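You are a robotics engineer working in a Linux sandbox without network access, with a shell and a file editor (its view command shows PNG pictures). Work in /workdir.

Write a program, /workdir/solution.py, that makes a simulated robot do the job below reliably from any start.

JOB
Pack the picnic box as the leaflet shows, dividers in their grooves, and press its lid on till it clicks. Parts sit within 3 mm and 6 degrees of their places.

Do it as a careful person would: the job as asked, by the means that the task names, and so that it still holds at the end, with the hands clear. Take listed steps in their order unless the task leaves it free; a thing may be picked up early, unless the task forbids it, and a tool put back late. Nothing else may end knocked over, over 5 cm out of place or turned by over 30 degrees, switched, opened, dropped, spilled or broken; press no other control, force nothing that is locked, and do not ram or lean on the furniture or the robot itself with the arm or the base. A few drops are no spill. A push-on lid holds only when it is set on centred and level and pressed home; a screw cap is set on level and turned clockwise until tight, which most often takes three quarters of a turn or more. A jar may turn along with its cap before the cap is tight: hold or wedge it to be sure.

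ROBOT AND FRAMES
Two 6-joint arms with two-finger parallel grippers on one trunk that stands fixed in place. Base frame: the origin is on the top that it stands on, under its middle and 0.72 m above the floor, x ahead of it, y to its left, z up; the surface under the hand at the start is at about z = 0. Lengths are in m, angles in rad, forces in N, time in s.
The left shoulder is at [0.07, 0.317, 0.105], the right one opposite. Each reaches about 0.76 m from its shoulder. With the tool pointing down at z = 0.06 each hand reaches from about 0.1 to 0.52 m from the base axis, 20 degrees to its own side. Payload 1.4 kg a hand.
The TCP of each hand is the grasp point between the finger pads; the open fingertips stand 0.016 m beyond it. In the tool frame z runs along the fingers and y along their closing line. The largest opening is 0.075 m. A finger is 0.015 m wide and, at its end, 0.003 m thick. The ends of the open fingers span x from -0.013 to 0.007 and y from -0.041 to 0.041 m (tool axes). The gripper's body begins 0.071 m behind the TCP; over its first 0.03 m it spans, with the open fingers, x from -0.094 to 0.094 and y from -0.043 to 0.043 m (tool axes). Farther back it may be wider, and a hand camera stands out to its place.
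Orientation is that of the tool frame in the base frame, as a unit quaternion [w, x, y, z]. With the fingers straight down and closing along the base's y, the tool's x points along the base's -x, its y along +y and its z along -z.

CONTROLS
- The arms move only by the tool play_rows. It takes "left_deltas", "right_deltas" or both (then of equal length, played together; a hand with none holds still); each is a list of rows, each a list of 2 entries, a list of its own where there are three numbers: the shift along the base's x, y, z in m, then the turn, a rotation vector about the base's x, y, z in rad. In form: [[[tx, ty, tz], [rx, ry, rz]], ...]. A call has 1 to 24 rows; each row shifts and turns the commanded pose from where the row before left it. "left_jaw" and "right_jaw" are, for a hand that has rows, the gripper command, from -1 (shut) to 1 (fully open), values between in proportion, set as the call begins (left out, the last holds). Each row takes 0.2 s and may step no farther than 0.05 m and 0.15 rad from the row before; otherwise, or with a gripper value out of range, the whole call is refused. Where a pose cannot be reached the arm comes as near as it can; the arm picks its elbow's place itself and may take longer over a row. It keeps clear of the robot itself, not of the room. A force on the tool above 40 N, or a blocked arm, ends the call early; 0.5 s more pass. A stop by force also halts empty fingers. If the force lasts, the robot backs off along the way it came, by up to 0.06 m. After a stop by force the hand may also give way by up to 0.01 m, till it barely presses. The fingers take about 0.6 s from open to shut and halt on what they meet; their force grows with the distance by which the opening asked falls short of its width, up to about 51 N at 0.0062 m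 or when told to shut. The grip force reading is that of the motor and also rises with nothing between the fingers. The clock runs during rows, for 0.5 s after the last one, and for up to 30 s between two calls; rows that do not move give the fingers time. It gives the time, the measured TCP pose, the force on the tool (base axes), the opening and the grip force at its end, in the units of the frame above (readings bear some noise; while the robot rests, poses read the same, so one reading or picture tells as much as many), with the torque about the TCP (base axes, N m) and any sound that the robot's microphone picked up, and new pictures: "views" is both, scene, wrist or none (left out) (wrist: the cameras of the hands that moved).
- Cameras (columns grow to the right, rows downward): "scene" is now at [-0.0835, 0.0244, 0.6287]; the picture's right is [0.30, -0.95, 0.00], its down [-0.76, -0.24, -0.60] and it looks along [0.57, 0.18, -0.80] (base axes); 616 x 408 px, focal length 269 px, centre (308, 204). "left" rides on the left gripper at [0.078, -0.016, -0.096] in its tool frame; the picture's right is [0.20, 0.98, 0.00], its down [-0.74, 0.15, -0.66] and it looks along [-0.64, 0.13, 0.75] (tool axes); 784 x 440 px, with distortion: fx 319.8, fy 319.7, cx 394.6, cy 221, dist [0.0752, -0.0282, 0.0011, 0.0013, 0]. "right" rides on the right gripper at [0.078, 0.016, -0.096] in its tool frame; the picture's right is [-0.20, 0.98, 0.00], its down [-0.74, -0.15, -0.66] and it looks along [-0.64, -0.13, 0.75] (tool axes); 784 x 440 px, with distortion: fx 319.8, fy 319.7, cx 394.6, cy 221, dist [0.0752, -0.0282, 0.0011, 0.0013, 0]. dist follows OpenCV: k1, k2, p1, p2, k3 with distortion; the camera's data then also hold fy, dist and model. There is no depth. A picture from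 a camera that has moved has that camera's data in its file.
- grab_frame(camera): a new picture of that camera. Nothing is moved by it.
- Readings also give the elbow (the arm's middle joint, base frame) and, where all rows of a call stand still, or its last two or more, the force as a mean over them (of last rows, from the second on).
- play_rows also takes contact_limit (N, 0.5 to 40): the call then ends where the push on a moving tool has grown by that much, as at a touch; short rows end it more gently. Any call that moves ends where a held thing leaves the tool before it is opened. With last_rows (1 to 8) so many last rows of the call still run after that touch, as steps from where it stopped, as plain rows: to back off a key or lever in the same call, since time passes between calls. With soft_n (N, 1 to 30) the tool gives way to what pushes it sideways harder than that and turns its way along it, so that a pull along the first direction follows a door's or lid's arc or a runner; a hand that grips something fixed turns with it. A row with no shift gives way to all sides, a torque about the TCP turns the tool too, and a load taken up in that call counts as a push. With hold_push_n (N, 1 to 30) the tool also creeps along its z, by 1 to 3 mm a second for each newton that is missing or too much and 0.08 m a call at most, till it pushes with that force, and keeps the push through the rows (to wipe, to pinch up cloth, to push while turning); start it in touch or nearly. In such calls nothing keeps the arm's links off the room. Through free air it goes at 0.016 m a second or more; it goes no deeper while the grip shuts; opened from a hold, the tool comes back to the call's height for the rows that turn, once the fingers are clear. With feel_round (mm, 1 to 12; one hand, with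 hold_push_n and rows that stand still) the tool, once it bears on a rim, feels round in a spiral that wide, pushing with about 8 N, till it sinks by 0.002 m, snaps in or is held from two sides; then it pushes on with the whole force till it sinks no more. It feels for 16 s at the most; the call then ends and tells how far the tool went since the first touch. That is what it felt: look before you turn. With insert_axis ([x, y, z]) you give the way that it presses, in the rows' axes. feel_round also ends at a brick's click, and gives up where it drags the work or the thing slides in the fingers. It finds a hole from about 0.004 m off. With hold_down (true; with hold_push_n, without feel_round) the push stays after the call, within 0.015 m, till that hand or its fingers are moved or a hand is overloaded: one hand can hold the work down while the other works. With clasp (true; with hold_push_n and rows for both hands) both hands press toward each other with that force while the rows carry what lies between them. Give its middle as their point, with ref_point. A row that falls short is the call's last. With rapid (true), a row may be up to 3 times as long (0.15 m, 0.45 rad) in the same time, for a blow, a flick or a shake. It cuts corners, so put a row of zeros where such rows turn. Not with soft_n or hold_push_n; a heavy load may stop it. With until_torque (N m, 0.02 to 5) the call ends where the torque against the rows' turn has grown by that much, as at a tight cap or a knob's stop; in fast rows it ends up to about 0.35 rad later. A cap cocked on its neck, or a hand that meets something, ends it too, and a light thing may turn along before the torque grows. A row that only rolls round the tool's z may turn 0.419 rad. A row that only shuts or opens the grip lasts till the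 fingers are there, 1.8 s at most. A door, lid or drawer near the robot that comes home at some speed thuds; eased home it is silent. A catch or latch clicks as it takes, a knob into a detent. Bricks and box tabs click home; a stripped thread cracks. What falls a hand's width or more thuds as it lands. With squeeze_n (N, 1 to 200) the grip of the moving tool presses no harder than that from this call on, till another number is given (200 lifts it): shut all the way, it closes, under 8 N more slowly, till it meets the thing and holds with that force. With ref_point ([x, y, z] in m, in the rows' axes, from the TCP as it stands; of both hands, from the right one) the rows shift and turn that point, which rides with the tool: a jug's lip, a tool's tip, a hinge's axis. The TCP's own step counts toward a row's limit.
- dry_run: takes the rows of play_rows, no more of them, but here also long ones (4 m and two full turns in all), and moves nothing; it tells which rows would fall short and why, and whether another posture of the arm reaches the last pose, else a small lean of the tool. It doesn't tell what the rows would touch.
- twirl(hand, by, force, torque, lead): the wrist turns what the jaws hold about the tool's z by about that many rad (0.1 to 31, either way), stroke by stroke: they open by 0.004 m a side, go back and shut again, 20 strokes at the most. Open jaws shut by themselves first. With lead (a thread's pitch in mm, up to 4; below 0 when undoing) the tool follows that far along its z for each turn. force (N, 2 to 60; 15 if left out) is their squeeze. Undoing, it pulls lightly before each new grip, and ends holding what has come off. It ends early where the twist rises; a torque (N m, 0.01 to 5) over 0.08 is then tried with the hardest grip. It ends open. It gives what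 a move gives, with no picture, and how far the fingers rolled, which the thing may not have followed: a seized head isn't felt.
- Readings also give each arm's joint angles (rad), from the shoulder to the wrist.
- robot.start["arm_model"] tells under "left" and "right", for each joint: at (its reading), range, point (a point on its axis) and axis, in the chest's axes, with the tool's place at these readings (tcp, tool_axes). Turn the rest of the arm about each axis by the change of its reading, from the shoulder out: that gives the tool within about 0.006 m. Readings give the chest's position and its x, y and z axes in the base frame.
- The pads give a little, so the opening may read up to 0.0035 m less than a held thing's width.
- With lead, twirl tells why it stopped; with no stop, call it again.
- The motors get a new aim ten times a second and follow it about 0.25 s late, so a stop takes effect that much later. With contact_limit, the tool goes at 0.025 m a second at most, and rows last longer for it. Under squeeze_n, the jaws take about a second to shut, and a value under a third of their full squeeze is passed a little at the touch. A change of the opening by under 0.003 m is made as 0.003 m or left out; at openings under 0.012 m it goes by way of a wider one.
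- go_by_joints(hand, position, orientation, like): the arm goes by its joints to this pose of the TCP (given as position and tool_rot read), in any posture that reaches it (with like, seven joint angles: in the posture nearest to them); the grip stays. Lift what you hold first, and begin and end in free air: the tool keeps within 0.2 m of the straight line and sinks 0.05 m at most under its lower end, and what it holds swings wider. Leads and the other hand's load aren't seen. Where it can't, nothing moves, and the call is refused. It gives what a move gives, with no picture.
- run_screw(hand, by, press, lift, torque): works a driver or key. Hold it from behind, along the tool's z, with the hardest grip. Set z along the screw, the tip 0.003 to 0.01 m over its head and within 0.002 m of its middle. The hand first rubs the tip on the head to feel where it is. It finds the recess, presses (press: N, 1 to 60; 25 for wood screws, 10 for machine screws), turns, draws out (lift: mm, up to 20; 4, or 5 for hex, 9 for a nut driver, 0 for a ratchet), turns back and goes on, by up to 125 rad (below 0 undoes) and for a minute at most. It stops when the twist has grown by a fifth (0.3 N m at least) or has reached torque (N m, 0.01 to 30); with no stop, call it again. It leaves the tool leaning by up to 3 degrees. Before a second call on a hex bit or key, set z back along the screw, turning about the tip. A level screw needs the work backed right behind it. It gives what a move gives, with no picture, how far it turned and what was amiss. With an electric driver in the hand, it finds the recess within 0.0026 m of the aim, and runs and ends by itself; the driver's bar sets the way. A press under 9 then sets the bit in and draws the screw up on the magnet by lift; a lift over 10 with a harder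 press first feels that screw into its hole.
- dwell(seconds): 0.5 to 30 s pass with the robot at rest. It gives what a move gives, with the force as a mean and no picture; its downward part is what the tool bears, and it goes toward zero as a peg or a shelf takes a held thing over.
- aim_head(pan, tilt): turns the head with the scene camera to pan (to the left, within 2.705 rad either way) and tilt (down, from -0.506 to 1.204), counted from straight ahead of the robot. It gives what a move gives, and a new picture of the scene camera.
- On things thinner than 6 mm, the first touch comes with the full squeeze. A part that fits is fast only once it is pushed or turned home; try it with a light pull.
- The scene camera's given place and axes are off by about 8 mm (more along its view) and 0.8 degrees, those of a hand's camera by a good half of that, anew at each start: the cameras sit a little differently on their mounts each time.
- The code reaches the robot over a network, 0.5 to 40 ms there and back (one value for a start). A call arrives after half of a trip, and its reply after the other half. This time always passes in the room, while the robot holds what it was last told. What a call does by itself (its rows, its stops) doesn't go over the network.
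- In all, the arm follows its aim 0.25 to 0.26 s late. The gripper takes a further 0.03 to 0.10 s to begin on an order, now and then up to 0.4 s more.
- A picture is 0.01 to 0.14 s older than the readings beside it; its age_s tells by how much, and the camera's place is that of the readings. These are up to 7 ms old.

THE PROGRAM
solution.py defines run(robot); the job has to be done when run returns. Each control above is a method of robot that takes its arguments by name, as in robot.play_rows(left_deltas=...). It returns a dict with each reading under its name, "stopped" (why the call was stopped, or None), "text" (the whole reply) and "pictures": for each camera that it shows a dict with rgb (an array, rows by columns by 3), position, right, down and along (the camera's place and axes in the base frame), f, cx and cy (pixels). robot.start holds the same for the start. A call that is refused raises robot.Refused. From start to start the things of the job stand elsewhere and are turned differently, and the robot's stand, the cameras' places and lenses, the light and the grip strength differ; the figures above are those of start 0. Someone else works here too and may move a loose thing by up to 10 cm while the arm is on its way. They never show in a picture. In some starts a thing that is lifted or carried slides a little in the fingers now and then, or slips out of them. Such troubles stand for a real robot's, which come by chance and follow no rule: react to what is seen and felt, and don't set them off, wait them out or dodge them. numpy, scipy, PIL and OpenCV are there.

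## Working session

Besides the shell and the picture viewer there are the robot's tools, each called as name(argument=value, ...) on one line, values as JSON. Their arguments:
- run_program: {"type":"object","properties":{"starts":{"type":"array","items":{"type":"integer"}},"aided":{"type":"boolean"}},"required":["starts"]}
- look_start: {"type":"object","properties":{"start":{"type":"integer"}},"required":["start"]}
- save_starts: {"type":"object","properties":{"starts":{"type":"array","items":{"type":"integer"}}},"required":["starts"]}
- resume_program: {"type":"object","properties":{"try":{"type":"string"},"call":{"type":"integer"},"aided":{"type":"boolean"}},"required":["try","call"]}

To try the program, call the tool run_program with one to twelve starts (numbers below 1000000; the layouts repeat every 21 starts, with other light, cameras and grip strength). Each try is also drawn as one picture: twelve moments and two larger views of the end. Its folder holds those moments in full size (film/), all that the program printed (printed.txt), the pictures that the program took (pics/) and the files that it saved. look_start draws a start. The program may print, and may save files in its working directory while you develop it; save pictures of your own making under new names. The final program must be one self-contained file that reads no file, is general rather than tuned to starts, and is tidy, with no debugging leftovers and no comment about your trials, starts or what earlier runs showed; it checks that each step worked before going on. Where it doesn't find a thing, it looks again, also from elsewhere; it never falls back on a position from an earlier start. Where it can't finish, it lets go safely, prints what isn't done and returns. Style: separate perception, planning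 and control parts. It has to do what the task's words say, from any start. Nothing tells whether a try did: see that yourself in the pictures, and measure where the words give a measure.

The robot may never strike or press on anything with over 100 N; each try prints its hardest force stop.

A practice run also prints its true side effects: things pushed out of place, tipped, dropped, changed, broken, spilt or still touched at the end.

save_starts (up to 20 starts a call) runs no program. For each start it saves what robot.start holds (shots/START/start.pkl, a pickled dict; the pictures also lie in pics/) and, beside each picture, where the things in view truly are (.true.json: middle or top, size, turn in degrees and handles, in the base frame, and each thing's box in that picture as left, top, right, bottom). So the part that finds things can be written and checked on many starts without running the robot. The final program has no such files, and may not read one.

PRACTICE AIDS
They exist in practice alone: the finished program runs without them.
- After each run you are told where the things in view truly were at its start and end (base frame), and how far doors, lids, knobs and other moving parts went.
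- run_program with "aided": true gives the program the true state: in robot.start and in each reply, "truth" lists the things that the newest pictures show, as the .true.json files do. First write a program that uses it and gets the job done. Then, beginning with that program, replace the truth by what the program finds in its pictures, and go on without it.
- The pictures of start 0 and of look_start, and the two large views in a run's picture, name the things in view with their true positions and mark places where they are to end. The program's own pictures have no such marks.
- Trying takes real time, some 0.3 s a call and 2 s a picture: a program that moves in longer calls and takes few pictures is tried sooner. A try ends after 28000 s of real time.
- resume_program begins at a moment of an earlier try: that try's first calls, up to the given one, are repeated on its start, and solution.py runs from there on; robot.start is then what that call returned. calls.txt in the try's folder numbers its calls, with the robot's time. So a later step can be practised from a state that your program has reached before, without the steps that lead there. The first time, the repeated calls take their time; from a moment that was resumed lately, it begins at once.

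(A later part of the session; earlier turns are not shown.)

```bash
cd /workdir; cat src/d_scene.py
```

```text
# ======================================================================================
# Perception: one joint belief about the arms, the cameras and the things
# ======================================================================================

class Belief:
    """A Gaussian over all the small errors; each user owns a slot of it."""

    def __init__(self):
        self.mean, self.cov = np.zeros(0), np.zeros((0, 0))

    def claim(self, sigma):
        slot = slice(len(self.mean), len(self.mean) + len(sigma))
        self.mean, self.cov = np.pad(self.mean, (0, len(sigma))), np.pad(self.cov, (0, len(sigma)))
        self.reset(slot, np.diag(sigma ** 2))
        return slot

    def reset(self, slot, covariance):
        self.fade(slot, np.zeros(len(covariance)), covariance)

    def fade(self, slot, keep, covariance):
        self.mean[slot] *= keep
        self.cov[slot] *= keep[:, None]
        self.cov[:, slot] *= keep
        self.cov[slot, slot] += covariance

    def update(self, slopes, information, pull):
        """Take in evidence about slopes @ errors."""
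        cross = self.cov @ slopes.T
        gain = cross @ np.linalg.inv(np.eye(len(pull)) + information @ slopes @ cross)
        self.mean += gain @ pull
        self.cov -= gain @ information @ cross.T
        self.cov = (self.cov + self.cov.T) / 2


class Node:
    """Something with an uncertain pose on its parent; without a parent it is on the table."""

    def __init__(self, belief, parent=None, base=None, sigma=np.zeros(6)):
        self.belief, self.parent, self.base = belief, parent, base
        self.slot = belief.claim(sigma)

    @property
    def local(self):
        return self.base @ twisted(self.belief.mean[self.slot])

    @property
    def pose(self):
        return self.parent.pose @ self.local if self.parent else self.local

    def slopes(self):
        """The twist of this node, about the base frame's origin, per error."""
        slopes = self.parent.slopes() if self.parent else np.zeros((6, len(self.belief.mean)))
        slopes[:, self.slot] += adjoint(self.pose)
        return slopes


class Thing(Node):
    """A part or an obstacle. It is known once found, and sure once seen from close by."""

    def __init__(self, belief, kind):
        super().__init__(belief)
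        self.kind, self.solids = kind, kind.solids
        self.sure, self.seen, self.missed = False, -1, -1

    @property
    def known(self):
        return self.base is not None

    @property
    def lost(self):
        return not self.known or self.missed > self.seen

    @property
    def middle(self):
        return (self.pose @ shift(*self.kind.middle))[:3, 3]

    def put(self, pose, sigma, parent=None):
        """Start afresh at a pose, with deviations about the middle in the parent's axes."""
        self.parent, self.base = parent, inverse(parent.pose) @ pose if parent else pose
        self.belief.reset(self.slot, doubt(self.kind, self.base, sigma))
        self.solids = self.kind.solids

    def squash(self, factor):
        """Note that the fingers which hold it press it thinner by a factor."""
        self.solids = [solid.squashed(self.local[1, :3], factor) for solid in self.kind.solids]

    def loosen(self, sigma):
        self.belief.fade(self.slot, np.ones(6), doubt(self.kind, self.base, sigma))


def doubt(kind, pose, sigma):
    change = adjoint(frame(pose[:3, :3].T, kind.middle))
    return change @ np.diag(sigma ** 2) @ change.T


class Hand:
    """Where a tool truly is: its reading, bent by joint offsets, sag, play and the arm's footing."""

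    PLAY = np.full(6, 0.2 * DEG)
    MASSES = np.array([1.2, 1.0, 0.4, 1.2])     # upper arm, forearm, wrist, gripper
    SHARES = np.array([[0, .5, .5, 0, 0, 0], [0, 0, .5, .5, 0, 0], [0, 0, 0, 1, 0, 0], [0, 0, 0, 0, 0, 1]])
    BORNE = np.arange(6)[:, None] <= np.array([1, 2, 3, 5])

    def __init__(self, belief, name, start):
        self.belief, self.name, self.parent = belief, name, None
        self.linkage = Linkage(start["arm_model"][name])
        self.footing = belief.claim(spread(7, 0.8))
        self.offsets = belief.claim(np.full(6, 1.5 * DEG))
        self.softness = belief.claim(np.array([0, 3, 4, 10, 10, 10]) * 1e-3)
        self.play = belief.claim(self.PLAY)
        self.joints = self.width = self.held = None
        self.read(start)
        mount = inverse(self.reading) @ camera_pose(start["pictures"][name])
        self.camera = Node(belief, self, mount, spread(3.3, 0.4))

    def read(self, reply):
        w, *xyz = reply[self.name + "_tool_rot"]
        self.reading = frame(Rotation.from_quat([*xyz, w]).as_matrix(), reply[self.name + "_position"])
        self.force = np.array(reply[self.name + "_wrist_force"])
        joints, width = self.linkage.joints(self.reading), reply[self.name + "_grip_width"]
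        if self.joints is not None:
            moved = (abs(joints - self.joints) - 0.0005).clip(0)
            keep = np.exp(-moved / 0.08)
            self.belief.fade(self.play, keep, np.diag(self.PLAY ** 2 * (1 - keep ** 2 + 0.3 * moved.any())))
        if self.width is None or abs(width - self.width) > 0.25 * MM:
            self.width, self.solids = width, finger_solids(width)
        self.joints = joints
        self.axes, self.loads = self._mechanics(joints)
        self._cache = None, None

    def _mechanics(self, joints):
        """The joints' unit twists and the torque that gravity puts on each."""
        links = self.linkage.links(joints)
        points = np.stack([link[..., :3, 3] for link in links], -2)
        axes = np.stack([link[..., :3, axis] for link, axis in zip(links, Linkage.AXES)], -2)
        weights = self.SHARES @ points
        weights[..., 3, :] -= 0.07 * axes[..., 5, :]
        levers = weights[..., None, :, :] - points[..., None, :]
        torques = 9.8 * (levers[..., 0] * axes[..., 1:2] - levers[..., 1] * axes[..., 0:1])
        return np.concatenate([np.cross(points, axes), axes], -1), (torques * self.BORNE) @ self.MASSES

    def truth(self, reading):
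        """The true tool pose at a reading, or at a stack of them."""
        mean, joints = self.belief.mean, self.linkage.joints(reading)
        bent = joints + mean[self.offsets] + mean[self.play] + mean[self.softness] * self._mechanics(joints)[1]
        base = shift(*self.linkage.base)
        footing = base @ twisted(mean[self.footing]) @ inverse(base)
        return footing @ self.linkage.tool(bent) @ inverse(self.linkage.tool(joints)) @ reading

    def reading_for(self, pose, rounds=3):
        """The reading at which the tool is truly at a pose."""
        reading = pose
        for _ in range(rounds):
            reading = reading @ inverse(self.truth(reading)) @ pose
        return reading

    @property
    def pose(self):
        key = self.belief.mean.tobytes()
        if self._cache[0] != key:
            self._cache = key, self.truth(self.reading)
        return self._cache[1]

    def slopes(self):
        slopes = np.zeros((6, len(self.belief.mean)))
        slopes[:, self.footing] = adjoint(shift(*self.linkage.base))
        slopes[:, self.offsets] = slopes[:, self.play] = self.axes.T
        slopes[:, self.softness] = self.axes.T * self.loads
        return slopes


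def camera_pose(data):
    axes = np.array([data["right"], data["down"], data["along"]], float).T
    return frame(Rotation.from_matrix(axes).as_matrix(), data["position"])


def heading(pose):
    return np.arctan2(pose[1, 0], pose[0, 0])


def resting(kind, pose, point):
    """The pose moved so that the thing rests on the level of a point, with its middle above that point."""
    points = carry(pose, kind.points)
    middle = carry(pose, kind.middle[None])[0]
    return shift(point[0] - middle[0], point[1] - middle[1], point[2] - points[:, 2].min()) @ pose


def pinched(kind, held, planned):
    """A thing's pose in the tool's frame once the pads have centred it and turned it flat against them."""
    axis = held[:3, :3] @ planned[1, :3]
    if kind.is_round:
        axis = np.array([0, 1, 0]) - held[:3, 2] * held[1, 2]
    swing = np.cross(axis / norm(axis), (0, 1, 0))
    held = shift(*BITE) @ twisted(np.r_[0, 0, 0, swing]) @ shift(*-BITE) @ held
    return shift(y=-carry(held, kind.middle[None])[0, 1]) @ held


class Scene:
    """Finds and follows everything on the table in the pictures it is given."""

    def __init__(self, start):
        self.belief = belief = Belief()
        self.hands = {name: Hand(belief, name, start) for name in HANDS}
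        self.cameras = {name: hand.camera for name, hand in self.hands.items()}
        self.cameras["scene"] = Node(belief, sigma=spread(np.array([8, 8, 14]), 0.9))
        self.gains = dict.fromkeys(self.cameras, np.array([0.95, 1.0, 1.12]))
        self.mat, self.box, self.leaflet, self.rack, self.cloth, self.lid = (
            Thing(belief, kind) for kind in (MAT, BOX, LEAFLET, RACK, CLOTH, LID))
        self.parts = [Thing(belief, kind) for kind, *_ in PLAN]
        self.things = [self.mat, self.box, *self.parts, self.lid, self.leaflet, self.rack, self.cloth]
        self.count, self.focus = 0, None
        self.phantoms = []      # (kind, point) that a close look did not bear out

    def read(self, reply):
        for hand in self.hands.values():
            hand.read(reply)

    def take(self, hand, thing, planned, width):
        """Note that a hand has closed on a thing of some width, about as planned (thing in the tool's frame)."""
        held = pinched(thing.kind, inverse(hand.pose) @ thing.pose, planned)
        turns = np.array([2, 3, 2]) if thing.kind.small else np.array([0.7, 0.7, 0.4])
        thing.put(hand.pose @ held, spread(np.array([1.2, 0.3, 0.7]), turns), hand)
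        thing.squash(min((hand.width + 1.6 * MM) / width, 1) if thing.kind.small else 1)
        hand.held = thing

    def leave(self, hand, parent, level):
        """Note that a hand has let go of what it held, on a level in the box or on the table."""
        thing, hand.held = hand.held, None
        pose, sigma = thing.pose, spread(2, 4)
        if abs(pose[2, 2]) > 0.9:
            upright = turn(2, heading(pose)) @ turn(0, np.pi * (pose[2, 2] < 0))
            pose = resting(thing.kind, upright, (*thing.middle[:2], level))
            sigma = spread(np.array([1.5, 1.5, 0.4]), np.array([1.2, 1.2, 3]) * (1 if thing.kind.small else 0.4))
        thing.put(pose, sigma, parent)
        if parent:
            self.jostle()

    def lose(self, thing):
        """Note that a thing is no longer where it was believed to be."""
        if isinstance(thing.parent, Hand):
            thing.parent.held = None
            thing.put(resting(thing.kind, thing.pose, thing.middle * (1, 1, 0)), spread(20, 20))
        thing.sure, thing.seen, thing.missed = False, -1, self.count

    def refute(self, thing):
        """Note that what was taken for a thing from afar is something else."""
        self.phantoms.append((thing.kind, thing.middle))
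        self.lose(thing)
        if thing is not self.box:
            thing.parent = thing.base = None

    def shows(self, thing):
        """Whether the last picture showed a thing where it is now believed to be."""
        return thing.seen == self.count

    def jostle(self):
        """Allow for the box, and for what is in it, having been touched."""
        self.box.loosen(spread(np.array([0.6, 0.6, 0]), np.array([0, 0, 0.3])))
        for thing in self.parts:
            if thing.parent is self.box and thing.kind.small:
                thing.loosen(spread(np.array([0.4, 0.4, 0.1]), np.array([0.3, 0.3, 1])))

    def observe(self, name, data):
        """Update the belief with one picture."""
        self.count += 1
        for thing in (hand.held for hand in self.hands.values() if hand.held):
            thing.loosen(spread(np.array([0.2, 0.05, 0.2]), np.array([0.1, 0.5 if thing.kind.small else 0.2, 0.1])))
        self.picture, self.camera = Picture(data, self.gains[name]), self.cameras[name]
        self.close = name != "scene"
        self.fits = []  #DEV
        if not self.close:
            self.camera.base = camera_pose(data)
            if not self.mat.known:
                self._find_mat()
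        if not self.mat.known or (self.close and not self.leaflet.known):
            return
        if self._balance(name):
            self.picture = Picture(data, self.gains[name])
        self._calibrate()
        for thing in (self.mat, self.box, *self.parts, self.lid):
            if thing.known and (thing.sure or (not thing.lost and (not self.close or thing in (self.mat, self.box)))):
                self._follow(thing)
        if not self.close and not self.leaflet.known:
            self._find_surroundings()
        sought = [t for t in (self.box, self.lid, *self.parts)
                  if (t.lost or (self.close and not t.sure)) and not isinstance(t.parent, Hand)]
        for kind in dict.fromkeys(t.kind for t in sought):
            self._search([t for t in sought if t.kind is kind])
        if not self.rack.sure:
            self._find_rack()

    # ---- what a picture should show ---------------------------------------------------

    def _others(self, *but):
        """Everything else that can hide a thing, as (solid, pose in the camera's frame)."""
        view = inverse(self.camera.pose)
        nodes = [t for t in self.things if t.known and t is not self.mat] + list(self.hands.values())
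        nodes = [node for node in nodes if node not in but]
        poses = [view @ node.pose for node in nodes]
        return [(solid, pose) for node, pose in zip(nodes, poses) for solid in node.solids if solid.paint != "clear"]

    def _relation(self, node):
        """A node's pose in the camera's frame, its twist per error, and that twist's covariance."""
        slopes = adjoint(inverse(node.pose)) @ (node.slopes() - self.camera.slopes())
        return inverse(self.camera.pose) @ node.pose, slopes, slopes @ self.belief.cov @ slopes.T

    def _on_level(self, pixels, height):
        """Where the sight lines through pixels meet a level plane."""
        eye = self.camera.pose
        rays = self.picture.rays(np.asarray(pixels, float)) @ eye[:3, :3].T
        return eye[:3, 3] + rays * ((height - eye[2, 3]) / rays[:, 2:].clip(max=-1e-3))

    def _blobs(self, mask, height, least):
        """The patches of a mask, each as a sample of its points on a level plane and its area there."""
        count, labels, stats, _ = cv2.connectedComponentsWithStats(mask.astype("u1"))
        for label in range(1, count):
            x, y, width, rows, size = stats[label]
            if size >= least:
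                pixels = np.argwhere(labels[y:y + rows, x:x + width] == label)[::size // 1500 + 1, ::-1] + (x, y)
                points = self._on_level(pixels, height)
                depth = carry(inverse(self.camera.pose), points)[:, 2].mean()
                yield points, size * (depth / self.picture.focal[0]) ** 2

    def _balance(self, name):
        """Set the camera's white balance from the bare mat; tells whether it changed."""
< truncated lines 326-327 >
...e) @ self.mat.pose, grid.reshape(-1, 3))
        points = points[self.picture.shows(self.picture.pixels(points))]
        points = points[~hidden(points, self._others(self.mat), 8 * MM)]
        pixels = self.picture.pixels(points)[None]
        bare = probe(self.picture.paint("mat"), pixels)[0] > 0.2 if len(points) else np.zeros(0, bool)
        if bare.sum() < 120:
            return False
        gain = MAT_COLOUR / np.median(probe(self.picture.raw, pixels)[0][bare], axis=0)
        changed = abs(gain / self.gains[name] - 1).max() > 0.05
        self.gains[name] = (gain + self.gains[name]) / 2 if self.close and not changed else gain
        return changed

    # ---- following known things -------------------------------------------------------

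    def _accept(self, match, slopes, pose, middle, radius):
        """Fuse a match, allowing for small faults of the shape and the lens."""
        blur = 0.12 * MM + 0.15 * norm((pose @ shift(*middle))[:3, 3]) / self.picture.focal[0]
        change = adjoint(shift(*middle))
        floor = change @ np.diag(np.repeat([blur, blur / radius], 3) ** 2) @ change.T
        soften = np.linalg.inv(np.eye(6) + match.information @ floor)
        self.belief.update(slopes, soften @ match.information, soften @ match.pull)

    def _calibrate(self):
        """Learn from the fingers how a hand's camera sits on its mount."""
        hand = self.camera.parent
        if hand is None or hand.width < 20 * MM or np.trace(self.belief.cov[self.camera.slot, self.camera.slot]) < 1e-6:
            return
        pose, slopes, covariance = self._relation(hand)
        match = fit(self.picture, hand.solids, pose, covariance, self._others(hand), rounds=7)
        self.fits.append(("fingers", match))  #DEV
        if match and match.count > 120 and match.support > 0.8:
            self._accept(match, slopes, pose, np.zeros(3), 0.05)

    def _track(self, thing, others, slack=np.zeros(6)):
        """Fit a thing near where it is believed to be, allowing it to have strayed by a slack."""
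        pose, _, covariance = self._relation(thing)
        covariance = covariance + doubt(thing.kind, thing.base, slack)
        outline = Outline(self.picture, thing.solids, pose, others)
        if len(outline) < 16:
            return None
        moves = outline.slopes(pose)
        reach = 3 * np.sqrt(((moves @ covariance) * moves).sum(1)).max()
        starts = [None]
        if reach > 6 and thing.kind is not MAT:
            starts = [slide_onto(self.picture, thing.solids, pose, others, min(reach, 70))[0]]
        if thing.kind in DIVIDERS and slack.any():
            starts += [pose @ shift(k * slack[0]) for k in (-2, -1, 1, 2)]
        if thing is self.box and self.close:    # its rims have several edges side by side
            starts += [pose @ shift(x * MM, y * MM) for x, y in ((0, 0), (3, 0), (-3, 0), (0, 3), (0, -3))]
        best = None
        for match in filter(None, (fit(self.picture, thing.solids, pose, covariance, others, s) for s in starts)):
            if best is None or match.support > best.support + 0.015:
                best = match
            if best.support > 0.965:
                break
        return best

    def _slacks(self, thing):
        """How far a thing may have strayed unnoticed: a little or, if it is at stake now, a lot."""
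        if thing is self.box:
            return [spread(np.array([k, k, 0.3]), np.array([0.3, 0.3, 1.5 + k / 4])) for k in (3, 22)]
        if isinstance(thing.parent, Hand):
            return [spread(np.array([2, 0.3, 4]), np.array([0.5, 6, 0.5]))]
        fixed = thing is self.mat or (thing.kind in DIVIDERS and thing.parent is self.box)
        return [spread(3, 6), spread(9, 14)][:(not fixed) + (thing is self.focus)]

    def _follow(self, thing):
        kind = thing.kind
        distance = norm(thing.middle - self.camera.pose[:3, 3])
        if (thing.sure and not self.close) or (self.close and distance > 0.26 + 2 * kind.radius):
            return
        others, strayed = self._others(thing), np.zeros(6)
        match = self._track(thing, others)
        for slack in self._slacks(thing):
            if match and match.support < (0.75 if kind.small else 0.88) and match.count > 24 and self.close:
                wider, gain = self._track(thing, others, slack), 1.1 / np.sqrt(match.count)
                if wider and wider.support > max(0.65, match.support + gain) and wider.count > 0.7 * match.count:
                    match, strayed = wider, slack
                    self.fits.append(("WIDE", None))  #DEV
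        self.fits.append((kind.name, match))  #DEV
        if match and match.support > (0.35 if kind is MAT else 0.45 if isinstance(thing.parent, Hand) else 0.55):
            thing.loosen(strayed + spread(0.08, 0.2) * kind.small)
            pose, slopes, _ = self._relation(thing)
            self._accept(match, slopes, pose, kind.middle, kind.radius)
            thing.seen, thing.sure = self.count, thing.sure or self.close
        elif match and match.count > 30 and match.support < 0.3:
            thing.missed = self.count

    # ---- finding things ---------------------------------------------------------------

    def _find_mat(self):
        """The mat is the cool rectangle on the warm table that bears the box; its y axis points ahead."""
        cell, (_, saturation, value) = 0.005, self.picture.hsv
        span = np.arange(-200, 201) * cell
        grid = np.stack(np.meshgrid(span, span, [MAT.height]), -1)[:, :, 0]
        pixels = self.picture.pixels(carry(inverse(self.camera.pose), grid))
        coolness = probe((1 - saturation / 0.35).clip(0, 1) * (value > 0.25), pixels) * self.picture.shows(pixels)
        yellow = probe(self.picture.paint("yellow"), pixels) * self.picture.shows(pixels)
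        length, width = np.round(2 * MAT.half / cell).astype(int)
        best = 0.25, None
        for yaw in range(-180, 0, 3):
            spin = cv2.getRotationMatrix2D((200, 200), yaw, 1)
            plan, box = (cv2.warpAffine(image.astype("f4"), spin, image.shape) for image in (coolness, yellow))
            band, ends = cv2.blur(plan, (length, 5)), cv2.blur(plan, (5, width))
            sides = np.maximum(*(np.roll(band, k * (width // 2 + 3), 0) for k in (-1, 1)))
            ends = np.maximum(*(np.roll(ends, k * (length // 2 + 3), 1) for k in (-1, 1)))
            borne = cv2.dilate(cv2.blur(box, (30, 22)), np.ones((width // 3, length // 2)))
            score = (cv2.blur(plan, (length, width)) - 0.7 * sides - 0.3 * ends) * (borne / 0.6).clip(0, 1)
            row, column = np.unravel_index(score.argmax(), score.shape)
            if score.max() > best[0]:
                best = score.max(), turn(2, yaw * DEG) @ shift(span[column], span[row])
        print(best[0]) if PRINT else 0  #DEV
        if best[1] is not None:
            self.mat.put(best[1], spread(np.array([20, 20, 0.1]), np.array([0.01, 0.01, 3])))

    def on_mat(self, point):
        """How far a point lies inside the mat's edge, seen from above."""
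        return (MAT.half - abs(carry(inverse(self.mat.pose), np.atleast_2d(point))[:, :2])).min(1)

    def level(self, point):
        return MAT.height * np.clip(0.5 + self.on_mat(point)[0] / 0.03, 0, 1)

    def in_box(self, point):
        return self.box.known and (abs(carry(inverse(self.box.pose), point[None])[0, :2]) < BOX.half).all()

    def _rest(self, kind, lean, yaw, point):
        """The pose, and the doubt about it, of a thing at rest with its middle over a point."""
        inside, boxed = self.on_mat(point)[0], kind is not BOX and self.in_box(point)
        astride = abs(inside) < (kind.radius + 10 * MM if kind.small else 25 * MM)
        level = RACK_FLOOR if kind in DIVIDERS and not boxed else self.level(point)
        level += boxed * (BOX.height - 4 * MM if kind is LID else FLOOR)
        pose = resting(kind, turn(2, yaw) @ turn(1, lean * DEG), (point[0], point[1], level))
        tilt = 12 if lean or boxed or (astride and kind.small) else 3 if astride or kind.small else 0.3
        return pose, spread(np.array([10, 10, 10 if boxed else 3 if astride else 0.5]), np.array([tilt, tilt, 12]))

    def _candidates(self, kind, wanted):
        """Points over which lies a patch of a kind's topmost paint that nothing else accounts for."""
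        mark = max((s for s in kind.solids if s.paint in PAINTS), key=lambda s: s.high[2])
        size = np.sort(mark.high - mark.low)
        view = inverse(self.camera.pose)
        screen = [(LEAFLET.solids[0], view @ self.leaflet.pose)]
        if not self.close and kind is ROLL:     # the arms are black and white too
            screen += [(solid, view @ hand.linkage.links(hand.joints)[link])
                       for hand in self.hands.values() for link, solid in LIMBS.items()]
        owners = [(solid, view @ other.pose) for other in self.things
                  if not other.lost and other not in wanted and any(s.paint == mark.paint for s in other.solids)
                  for solid in other.solids if solid.paint != "clear"]
        mask = self.picture.paint(mark.paint) > 0.5
        for points, area in self._blobs(mask, mark.centre[2] + 4 * MM, 40 if self.close else 3):
            point, seen = points.mean(0), carry(view, points)
            u, v, _ = carry(inverse(self.mat.pose), point[None])[0]
            if (0.08 < area / (size[1] * size[2]) < 3 and abs(u) < 0.6 and -0.4 < v < 0.3
                    and min(norm(point - hand.linkage.base) for hand in self.hands.values()) < 0.8
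                    and not (self.cloth.known and norm((point - self.cloth.middle)[:2]) < 0.055)
                    and (not self.close or norm(seen.mean(0)) < 0.3 + kind.radius)
                    and hidden(seen, screen, 3 * MM).mean() < 0.5 and hidden(2 * seen, owners, 2 * MM).mean() < 0.6):
                yield point

    def _recognise(self, kind, point, others):
        """Try a kind over a point in each of its ways of resting; gives the best (merit, pose, sigma, match)."""
        view = inverse(self.camera.pose)
        reach = np.clip(kind.radius * self.picture.focal[0] / norm(carry(view, point[None])[0]) / 2, 3, 30)
        trials, found = [], []
        for lean in (0, *kind.topples):
            step = 15 if not kind.small else 30 if self.close else 45
            yaws = range(-90, 90, step) if not kind.is_round else range(0, 360, step) if lean else [0]
            for yaw in yaws:
                pose, sigma = self._rest(kind, lean, heading(self.mat.pose) + yaw * DEG, point)
                slid, score = slide_onto(self.picture, kind.solids, view @ pose, others, reach)
                trials.append((score + 0.1 * (lean == 0), pose, sigma, slid))
        for score, pose, sigma, slid in sorted(trials, key=lambda trial: -trial[0])[:4 if self.close else 2]:
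            if kind in DIVIDERS and self.close and abs(slid[:3, 1] @ slid[:3, 3]) < 0.25 * norm(slid[:3, 3]):
                break   # seen end on, its ends are too easily mistaken
            slopes = adjoint(inverse(pose)) @ self.camera.slopes()
            covariance = doubt(kind, pose, sigma) + slopes @ self.belief.cov @ slopes.T
            match = fit(self.picture, kind.solids, view @ pose, covariance, others, slid) if score > 0.15 else None
            if match and match.count > 20 and match.contrast > 0.3:
                found.append((match.support + match.contrast + 0.05 * (pose[2, 2] > 0.9), pose, sigma, match))
        return max(found, key=lambda entry: entry[0], default=(0,))

    def _worth_a_try(self, point, wanted):
        """A patch is examined if it lies where a wanted thing should be, or could be in the hand's way."""
        if not self.close and any(kind is wanted[0].kind and norm((p - point)[:2]) < 0.03 for kind, p in self.phantoms):
            return False
        if any(t.known and norm((t.middle - point)[:2]) < 25 * MM + t.kind.radius / 3 for t in wanted):
            return True
        lost = [t for t in wanted if t.lost]
        if self.focus in lost or self.box in lost:
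            return True
        handy = not self.close or norm((self.camera.parent.pose[:3, 3] - point)[:2]) < 0.12
        return bool(lost) and handy and not self.in_box(point)

    def _search(self, wanted):
        """Look for things of one kind that are unknown, gone from their place or not yet seen from close by."""
        kind, others = wanted[0].kind, self._others(*wanted)
        found = [self._recognise(kind, point, others) for point in self._candidates(kind, wanted)
                 if self._worth_a_try(point, wanted)]
        taken = []
        for merit, pose, sigma, match in sorted((f for f in found if f[0] > 1.0), key=lambda entry: -entry[0]):
            middle = (self.camera.pose @ match.pose @ shift(*kind.middle))[:3, 3]
            there = [t for t in wanted if t.known and norm(t.middle - middle) < 15 * MM + kind.radius]
            lost = [t for t in wanted if t.lost]
            thing = min(there or lost, key=lambda t: norm(t.middle - middle) if t.known else 0.12, default=None)
            if thing and all(norm(middle - other) > kind.radius / 2 for other in taken):
                self.fits.append((kind.name + " found %.2f" % merit, match))  #DEV
                thing.put(pose, sigma, self.box if kind is not BOX and self.in_box(middle) else None)
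                self._accept(match, self._relation(thing)[1], inverse(self.camera.pose) @ pose, kind.middle, kind.radius)
                thing.seen, thing.missed, thing.sure = self.count, -1, self.close and match.support > 0.75
                wanted.remove(thing)
                taken.append(middle)

    def _find_surroundings(self):
        """The leaflet leans behind the mat, and a cloth may lie near it."""
        behind, sigma = self.mat.pose @ shift(y=0.18) @ turn(0, -30 * DEG), spread(np.array([15, 15, 1]), 1)
        match = fit(self.picture, LEAFLET.solids, inverse(self.camera.pose) @ behind, doubt(LEAFLET, behind, sigma), [])
        self.fits.append(("leaflet", match))  #DEV
        self.leaflet.put(self.camera.pose @ match.pose if match and match.support > 0.5 else behind, sigma, self.mat)
        patches = [(area, points.mean(0)) for points, area in self._blobs(self.picture.paint("teal") > 0.5, 0.025, 60)
                   if self.on_mat(points.mean(0))[0] > -0.3]
        if patches:
            self.cloth.put(shift(*max(patches, key=lambda patch: patch[0])[1][:2]), spread(5, 1), self.mat)

    def _find_rack(self):
        """The rack lies under the two dividers while they stand side by side."""
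        long, short = self.parts[:2]
        if long.known and short.known and not (long.parent or short.parent) and norm(long.middle - short.middle) < 0.06:
            x, y, _ = (long.middle + short.middle) / 2
            self.rack.put(shift(x, y, MAT.height) @ turn(2, heading(long.pose)), spread(1, 1), self.mat)
            self.rack.sure = long.sure and short.sure
```

```bash
cd /workdir; cat src/e_plan.py
```

```text
# ======================================================================================
# Planning
# ======================================================================================

IMPOSSIBLE = 1e3


def _gripper_cloud():
    """Points on a shut gripper, and the side that each moves to as it opens."""
    points = []
    for z in (15.8, 14, 12, 10, 8, 5.5, 3, 0, -4, -8, -13, -19, -26, -35, -47, -55):
        back, front, inner, outer = (np.interp(z, FINGER[:, 0], column) for column in FINGER.T[1:])
        across = np.linspace(back, front, 4 if z > -10 else 5)
        points += [(x, side * outer, z, side) for side in (-1, 1) for x in across]
        points += [(x, side * inner, z, side) for side in (-1, 1) for x in (back, front)]
    points += [(x, y, z, 0) for x in (-94, -45, 10) for y in (-62, -25, 25, 62) for z in (-58, -95)]
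    points += [(x, y, z, 0) for x, z in ((68, -96), (86, -89), (102, -108), (-80, -166)) for y in (-27, 0, 27)]
    points = np.array(points, float)
    return points[:, :3] * MM, points[:, 3:] * (0, 1, 0)


GRIPPER, GRIPPER_SIDES = _gripper_cloud()


def gripper_points(width):
    return GRIPPER + GRIPPER_SIDES * np.reshape(width, np.shape(width) + (1, 1)) / 2


def load_points(hand):
    """Points on a gripper and on what it holds, in the tool's frame."""
    held = [carry(hand.held.local, hand.held.kind.points)] if hand.held else []
    return np.vstack([gripper_points(hand.width), *held])


def clearance(points, obstacles, enough, floor=True):
    """For each set of points, the distance to the table or the nearest (solid, pose)."""
    flat = points.reshape(-1, 3)
    room = np.minimum(flat[:, 2], enough) if floor else np.full(len(flat), enough)
    low, high = flat.min(0), flat.max(0)
    for solid, pose in obstacles:
        centre = pose[:3, :3] @ solid.centre + pose[:3, 3]
        extent = abs(pose[:3, :3]) @ (solid.high - solid.low) / 2 + enough
        if (centre + extent > low).all() and (centre - extent < high).all():
            near = np.flatnonzero(flat[:, 2] < centre[2] + extent[2])
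            near = near[(abs(flat[near, :2] - centre[:2]) < extent[:2]).all(1)]
            room[near] = np.minimum(room[near], solid.distance(carry(inverse(pose), flat[near])))
    return room.reshape(points.shape[:-1]).min(-1)


@dataclass(eq=False)
class Grip:
    """A way of holding a part: the tool's pose in the part's frame, up to the part's symmetry."""
    tool: np.ndarray
    width: float
    span: float     # the width as the open fingers pass it
    cost: float
    final: bool     # whether the part may go into the box held like this


def spins(kind):
    return turn(2, np.arange(0, 360, 10 if kind.is_round else 180) * DEG)


def grips(kind):
    """Steep grips for the box, flat ones for a long reach, and ones from the side for a toppled thing."""
    if kind in DIVIDERS:
        ways = itertools.product((0, 10, 20), (-42 if kind is LONG_DIVIDER else 0,), kind.bites, (0,), (0,))
    elif kind is LID:
        ways = [*itertools.product((-15, 0, 10, 20, 30, 40), (0,), kind.bites, (0, 90), (0,)),
                *itertools.product((47, 54, 59, 63), (0, -15), kind.bites, (0, -15, 15), (0,)),
                *itertools.product((47, 54, 59, 63), (0,), kind.bites, (90, 78, 102), (0,))]
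    else:
        sides = (0,) if kind.is_round else (0, 90)
        ways = [*itertools.product((-44, -36, -15, 0, 10, 20, 30, 40), (0,), kind.bites, sides, (0,)),
                *itertools.product((47, 53, 57, 62, 68), (0, -5, -9)[:3 * kind.is_round or 1], kind.bites[-2:], sides, (0,)),
                *itertools.product((47, 54), (0,), kind.bites[:1], (0,), (0, -14, 14)),
                *itertools.product((-90, -70, 70, 90), (0,), kind.bites[:len(kind.topples)], (0,), (0,))]
    found = []
    for pitch, offset, bite, side, roll in ways:
        tool = (shift(offset * MM, 0, bite * MM) @ turn(2, side * DEG) @ turn(0, roll * DEG) @ turn(1, -pitch * DEG)
                @ DOWN @ shift(*-BITE))
        skew = abs((side + 45) % 90 - 45)
        width = 2 * kind.solids[0].high[0 if side > 45 else 1]
        cost = 0.15 * kind.bites.index(bite) + 0.3 * (side > 45) + 0.1 * (abs(roll) + skew) + abs(offset) * 0.15 * kind.small
        final = not side and not roll and -20 < pitch <= (40 if kind.small else 20)
        found.append(Grip(tool, width, width + 0.6 * MM * skew, cost, final))
    return found


@dataclass
class Move:
    """One pick and set-down: the hand, its pose in the part's frame, and the part's next resting pose."""
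    hand: Hand
    tool: np.ndarray
    width: float
    opening: float
    spot: np.ndarray = None     # None for the part's place in the box


class Planner:
    """Chooses hands, grips, stops on the way and routes."""

    def __init__(self, scene):
        self.scene = scene
        self.hands = list(scene.hands.values())
        self.barred = []    # (hand, tool pose) that the robot would not reach

    def place(self, thing):
        """Where the leaflet puts a thing, in the base frame."""
        if thing.kind is LID:
            return self.scene.box.pose @ shift(z=20 * MM)
        kind, u, v, angle = PLAN[self.scene.parts.index(thing)]
        level = FLOOR + CUP_FLOOR * (kind in (PINK_CAKE, GREEN_CAKE))
        return self.scene.box.pose @ shift(u * MM, v * MM, level) @ turn(2, angle * DEG)

    def delivery(self, thing):
        """Where a thing is let go, just above its place."""
        return shift(z=thing.kind.drop) @ self.place(thing)

    def misfit(self, thing):
        """How far a thing is from its place, as a share of what is allowed."""
        if thing.lost or thing.parent is not self.scene.box:
            return np.inf
        kind, off = thing.kind, inverse(self.place(thing)) @ thing.pose
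        cosine = off[2, 2] if kind.is_round else (abs(np.diag(off)[:3]).sum() - 1) / 2
        shares = [norm(carry(off, kind.middle[None])[0] - kind.middle) / (3 * MM), np.arccos(min(cosine, 1)) / (6 * DEG)]
        if not kind.small:
            shares.append(abs(carry(off, kind.points)[:, 2] - kind.points[:, 2]).max() / (3.5 * MM))
        return max(shares)

    def error(self, thing):  #DEV
        off = inverse(self.place(thing)) @ thing.pose  #DEV
        off = off @ turn(2, -heading(off) if thing.kind.is_round else np.pi * (off[0, 0] < 0))  #DEV
        return np.r_[(carry(off, thing.kind.middle[None])[0] - thing.kind.middle) / MM, rotvec(off[:3, :3]) / DEG]  #DEV
  #DEV
    def next_part(self, leeway):
        """The first part in the leaflet's order that is not in its place; of like parts, the nearest goes first."""
        parts = self.scene.parts
        first = next((thing for thing in parts if self.misfit(thing) > leeway(thing)), None)
        if first is None or first.parent:
            return first
        nearest = min((thing for thing in parts if thing.kind is first.kind and not thing.parent),
                      key=lambda t: np.inf if t.lost else min(norm(t.middle - hand.linkage.base) for hand in self.hands))
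        i, j = parts.index(first), parts.index(nearest)
        parts[i], parts[j] = nearest, first
        return nearest

    def cruise(self):
        """A height above everything on the table but the leaflet."""
        lid = self.scene.lid
        return (90 if lid.parent is self.scene.box else 68) * MM

    def obstacles(self, *but):
        poses = [(t, t.pose) for t in self.scene.things if t.known and t not in but and not isinstance(t.parent, Hand)]
        fixed = [(TRUNK, np.eye(4))] + [(FOOT, shift(*hand.linkage.base)) for hand in self.hands]
        return [(solid, pose) for thing, pose in poses for solid in thing.solids] + fixed

    def _slack(self, hand, poses):
        """How far a hand's joints keep from their limits at true poses; none where the robot has declined to go."""
        slack = hand.linkage.slack(hand.reading_for(poses, rounds=1))
        for barred in (pose for owner, pose in self.barred if owner is hand):
            slack[(norm(poses[..., :3, 3] - barred[:3, 3]) < 0.02) & ((poses * barred)[..., :3, :3].sum((-1, -2)) > 2.99)] = 0
        return slack

    def _rate(self, thing, pose, tools, widths, gap, tolerance=-0.2 * MM):
        """Cost per hand of each tool pose (part's frame) on a thing at a pose, and the room it leaves."""
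        poses = pose @ tools
        slack = np.array([np.minimum(self._slack(hand, poses), self._slack(hand, raised(hand, poses, 0.045)) + 0.03)
                          for hand in self.hands])
        room = np.full(slack.shape[1:], -1.0)
        usable = slack.max(0) > 0.04
        if usable.any():
            own = [(solid, pose) for solid in thing.solids[1:] if thing.kind is LID]
            points = carry(poses[usable], gripper_points(np.broadcast_to(widths, usable.shape)[usable] + 2 * gap))
            room[usable] = clearance(points, self.obstacles(thing) + own, 10 * MM)
        elbow = np.array([hand.linkage.joints(poses)[..., 2] for hand in self.hands])
        cost = (np.exp(-(slack.clip(0) - 0.04) / 0.12) + 1.5 * np.exp(-(elbow.clip(0.5) - 0.5) / 0.25)
                + 2 * np.exp(-room.clip(-2 * MM) / (1.5 * MM)) + 3 * (1 + poses[..., 2, 2]))
        return np.where((slack > 0.04) & (room > -tolerance), cost, IMPOSSIBLE), room

    def choose(self, thing, prefer=None):
        """The best next move for a thing, straight into the box or by way of a free spot; None if there is none."""
        kind, options = thing.kind, grips(thing.kind)
        tools = spins(kind) @ np.array([grip.tool for grip in options])[:, None]
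        spans = np.array([[grip.span] for grip in options])
        own = np.array([grip.cost for grip in options])
        final = np.array([grip.final for grip in options])

        def rate(pose):
            return self._rate(thing, pose, tools, spans, 3.5 * MM)[0].min(-1)

        put = np.full((2, len(options)), IMPOSSIBLE)
        put[:, final] = self._rate(thing, self.delivery(thing), tools[final], spans[final], 1.5 * MM)[0].min(-1)
        pick, room = self._rate(thing, thing.pose, tools, spans, 3.5 * MM)
        if prefer:
            kept = inverse(thing.pose) @ prefer[1]
            pick += 0.5 * (3 - (tools[..., :3, :3] * kept[:3, :3]).sum((-1, -2))).clip(max=0.6)
            pick[1 - self.hands.index(prefer[0])] += 1
        take = pick.min(-1) + own
        plans = [(take + put, None)]
        if kind not in DIVIDERS and 2.8 < plans[0][0].min() and take.min() < IMPOSSIBLE:
            for standing, leaning, lying in self._stops(thing):
                upright = rate(standing)
                onward = (upright + own + put).min() + 1
                plans.append((take + upright + onward, standing))
                if min(total.min() for total, _ in plans) >= IMPOSSIBLE:
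                    plans += [(take + rate(pose) + onward + 1, pose) for pose in leaning]
                    for pose in lying:
                        there = rate(pose)
                        plans.append((take + there + (there + own + upright).min() + onward + 3, pose))
        total, spot = min(plans, key=lambda plan: plan[0].min())
        if total.min() >= IMPOSSIBLE:
            return None
        hand, index = np.unravel_index(total.argmin(), total.shape)
        grip, spin = options[index], pick[hand, index].argmin()
        gap = 3.5 * MM + np.clip(room[index, spin] - 3 * MM, 0, 4.5 * MM)
        move = Move(self.hands[hand], tools[index, spin], grip.width, min(grip.span + 2 * gap, OPEN), spot)
        move.cost = total.min(), room[index, spin]  #DEV
        return move

    def _stops(self, thing):
        """Poses at free spots: each an upright one, ones that keep the thing's lean, and ones that leave it lying."""
        kind, lean = thing.kind, np.arccos(min(abs(thing.pose[2, 2]), 1))
        for spot in self._free_spots(thing):
            turned = [resting(kind, turn(2, yaw) @ thing.pose, spot[:3, 3]) for yaw in np.arange(12) * 30 * DEG]
            for k in range(1 if kind.is_round else 6):
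                leaning = turned if k == 0 and 3 * DEG < lean < 35 * DEG else []
                yield spot @ turn(2, k * 30 * DEG), leaning, turned if k == 0 and lean >= 35 * DEG else []

    def refuge(self, hand, width):
        """A free spot at which the held thing can be set down as it is held; None if there is none."""
        stops = list(self._stops(hand.held))
        poses = [stop[0] for stop in stops] + [pose for stop in stops for pose in stop[1] + stop[2]]
        return next((pose for pose in poses if self.set_down(hand, pose, width)), None)

    def vacant(self, thing, pose):
        return clearance(carry(pose, thing.kind.points), self.obstacles(thing, self.scene.mat), 5 * MM, floor=False) > 2 * MM

    def _free_spots(self, thing):
        """Bare, level places to set a thing down: one handy for each arm, and one that both reach."""
        grid = np.stack(np.meshgrid(np.arange(-0.4, 0.4, 0.015), np.arange(-0.27, 0.13, 0.015), [0.0]), -1)
        points = carry(self.scene.mat.pose, grid.reshape(-1, 3))
        inside = self.scene.on_mat(points)
        size = thing.kind.radius if thing.kind.small else norm(thing.kind.half)
        room = clearance(points[:, None] + (0, 0, 0.017), self.obstacles(thing, self.scene.mat), 0.2, floor=False) - size
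        level = (abs(inside) > size + 5 * MM) if thing.kind.small else inside > 0.07
        reach = np.array([norm(points - hand.linkage.base) for hand in self.hands])
        crowding = 2 * np.exp(-room / 0.025) + IMPOSSIBLE * ~(level & (room > 8 * MM)) + 0.3 * (inside < 0)
        awkward = ((reach - 0.33) / 0.13) ** 2
        points[:, 2] = MAT.height * (inside > 0)
        costs = [crowding + extra for extra in (*awkward, awkward.mean(0))]
        picks = dict.fromkeys(cost.argmin() for cost in costs if cost.min() < 4)
        return [shift(*points[i]) @ turn(2, heading(self.scene.mat.pose)) for i in picks]

    def set_down(self, hand, pose, width):
        """The spin of the held thing at a pose that suits the hand best, and the room it leaves; None if none does."""
        thing, options = hand.held, spins(hand.held.kind)
        cost, room = self._rate(thing, pose, options @ inverse(thing.local), width, 1.5 * MM, tolerance=1.5 * MM)
        best = cost[self.hands.index(hand)].argmin()
        return (options[best], room[best]) if cost[self.hands.index(hand), best] < IMPOSSIBLE else None

    def viewpoint(self, point, across, distance):
        """A hand, and its pose for a look at a point from a distance; the view crosses a direction, if one is given."""
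        tilts, swings, further = (grid.ravel() for grid in np.meshgrid(
            np.arange(0, 67, 11) * DEG, np.arange(-100, 101, 20) * DEG, (0, 0.04, 0.1, 0.2)))
        views = []
        for hand in self.hands:
            x, y, _ = point - hand.linkage.base
            poses = shift(*point) @ turn(2, np.arctan2(y, x)) @ turn(1, -tilts) @ turn(2, swings) @ DOWN
            poses[:, :3, 3] += (0.2 * poses[:, :3, 0] - poses[:, :3, 2]) * (distance + 16 * MM + further)[:, None]
            poses[:, 2, 3] += (self.cruise() - carry(poses, load_points(hand))[..., 2].min(1)).clip(0)
            room = clearance(carry(poses, gripper_points(OPEN)), self.obstacles(), 12 * MM)
            slack = self._slack(hand, poses)
            costs = (np.hypot(x, y) + 0.17 * tilts + 0.05 * abs(swings) + 5 * further + 50 * (12 * MM - room)
                     + (poses[:, :3, 0] @ across) ** 2 + 0.2 * np.exp(-slack.clip(0) / 0.15) + IMPOSSIBLE * (slack < 0.06))
            views.append((costs.min(), hand, poses[costs.argmin()]))
        return min(views, key=lambda view: view[0])[1:]

    def beats(self):
        """Points from which, one after another, the mat and the table round it can be searched."""
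        if not self.scene.mat.known:
            return []
        steps = np.linspace(-0.36, 0.36, 5)
        points = [(u, 0.06, 0.02) for u in steps] + [(u, -0.14, 0.02) for u in steps[::-1]]
        return carry(self.scene.mat.pose, np.array(points))

    def parking(self, hand):
        """A pose out of the way, close to the arm's foot."""
        outward = np.sign(hand.linkage.base[1]) * 15 * DEG
        return shift(*hand.linkage.base) @ turn(2, outward) @ shift(0.2, 0, 0.15) @ DOWN

    def crowds(self, idle, busy, point):
        """Whether an idle hand stands near the line on which the other arm reaches for a point."""
        line = np.linspace(busy.linkage.base, point, 12)
        here = idle.pose[:3, 3]
        return norm((line - here)[:, :2]).min() < 0.3 and norm(here - self.parking(idle)[:3, 3]) > 0.04

    def route(self, hand, start, goal):
        """Readings along a free way between two readings, clear of the table's things and the leaflet."""
        linkage, obstacles = hand.linkage, self.obstacles()
        cloud = load_points(hand)
        first, last = linkage.joints(start), linkage.joints(goal)
        share = np.linspace(0, 1, 41)
        straight = linkage.tool(first + (last - first) * share[:, None])
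        true = hand.pose @ inverse(hand.reading)
        lowest = carry(true @ straight, cloud)[..., 2].min(1)
        bulge = np.sin(share * np.pi).clip(0) ** 0.7
        sag = (np.minimum(np.interp(share, (0, 1), lowest[[0, -1]]), self.cruise()) - lowest).clip(0)
        inward = linkage.base - straight[:, :3, 3] * (1, 1, 0)
        best = None
        for rise, retreat in ((0, 0), (0.02, 0), (0.04, 0), (0, 0.05), (0.04, 0.05), (0.02, 0.12), (0.06, 0.12), (0, -0.06)):
            way = straight.copy()
            way[:, 2, 3] += sag + rise * bulge
            way[:, :3, 3] += inward / norm(inward)[:, None] * retreat * bulge[:, None]
            room = clearance(carry(true @ way, cloud), obstacles, 15 * MM)
            merit = room.min() - min(room[0], room[-1]) - (linkage.slack(way[1:-1]).min() < 0.005)
            if best is None or merit > best[0]:
                best = merit, way
            if merit > -1 * MM:
                break
        return best[1]


def raised(hand, poses, height):
    """Tool poses lifted by a height, and drawn in as far as a stretched arm needs for that."""
    out = poses.copy()
    outward = (poses[..., :3, 3] - hand.linkage.base) * (1, 1, 0)
    out[..., 2, 3] += height
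    out[..., :3, 3] -= outward / norm(outward)[..., None] * (height * 0.3 * (norm(outward) > 0.55))[..., None]
    return out
```

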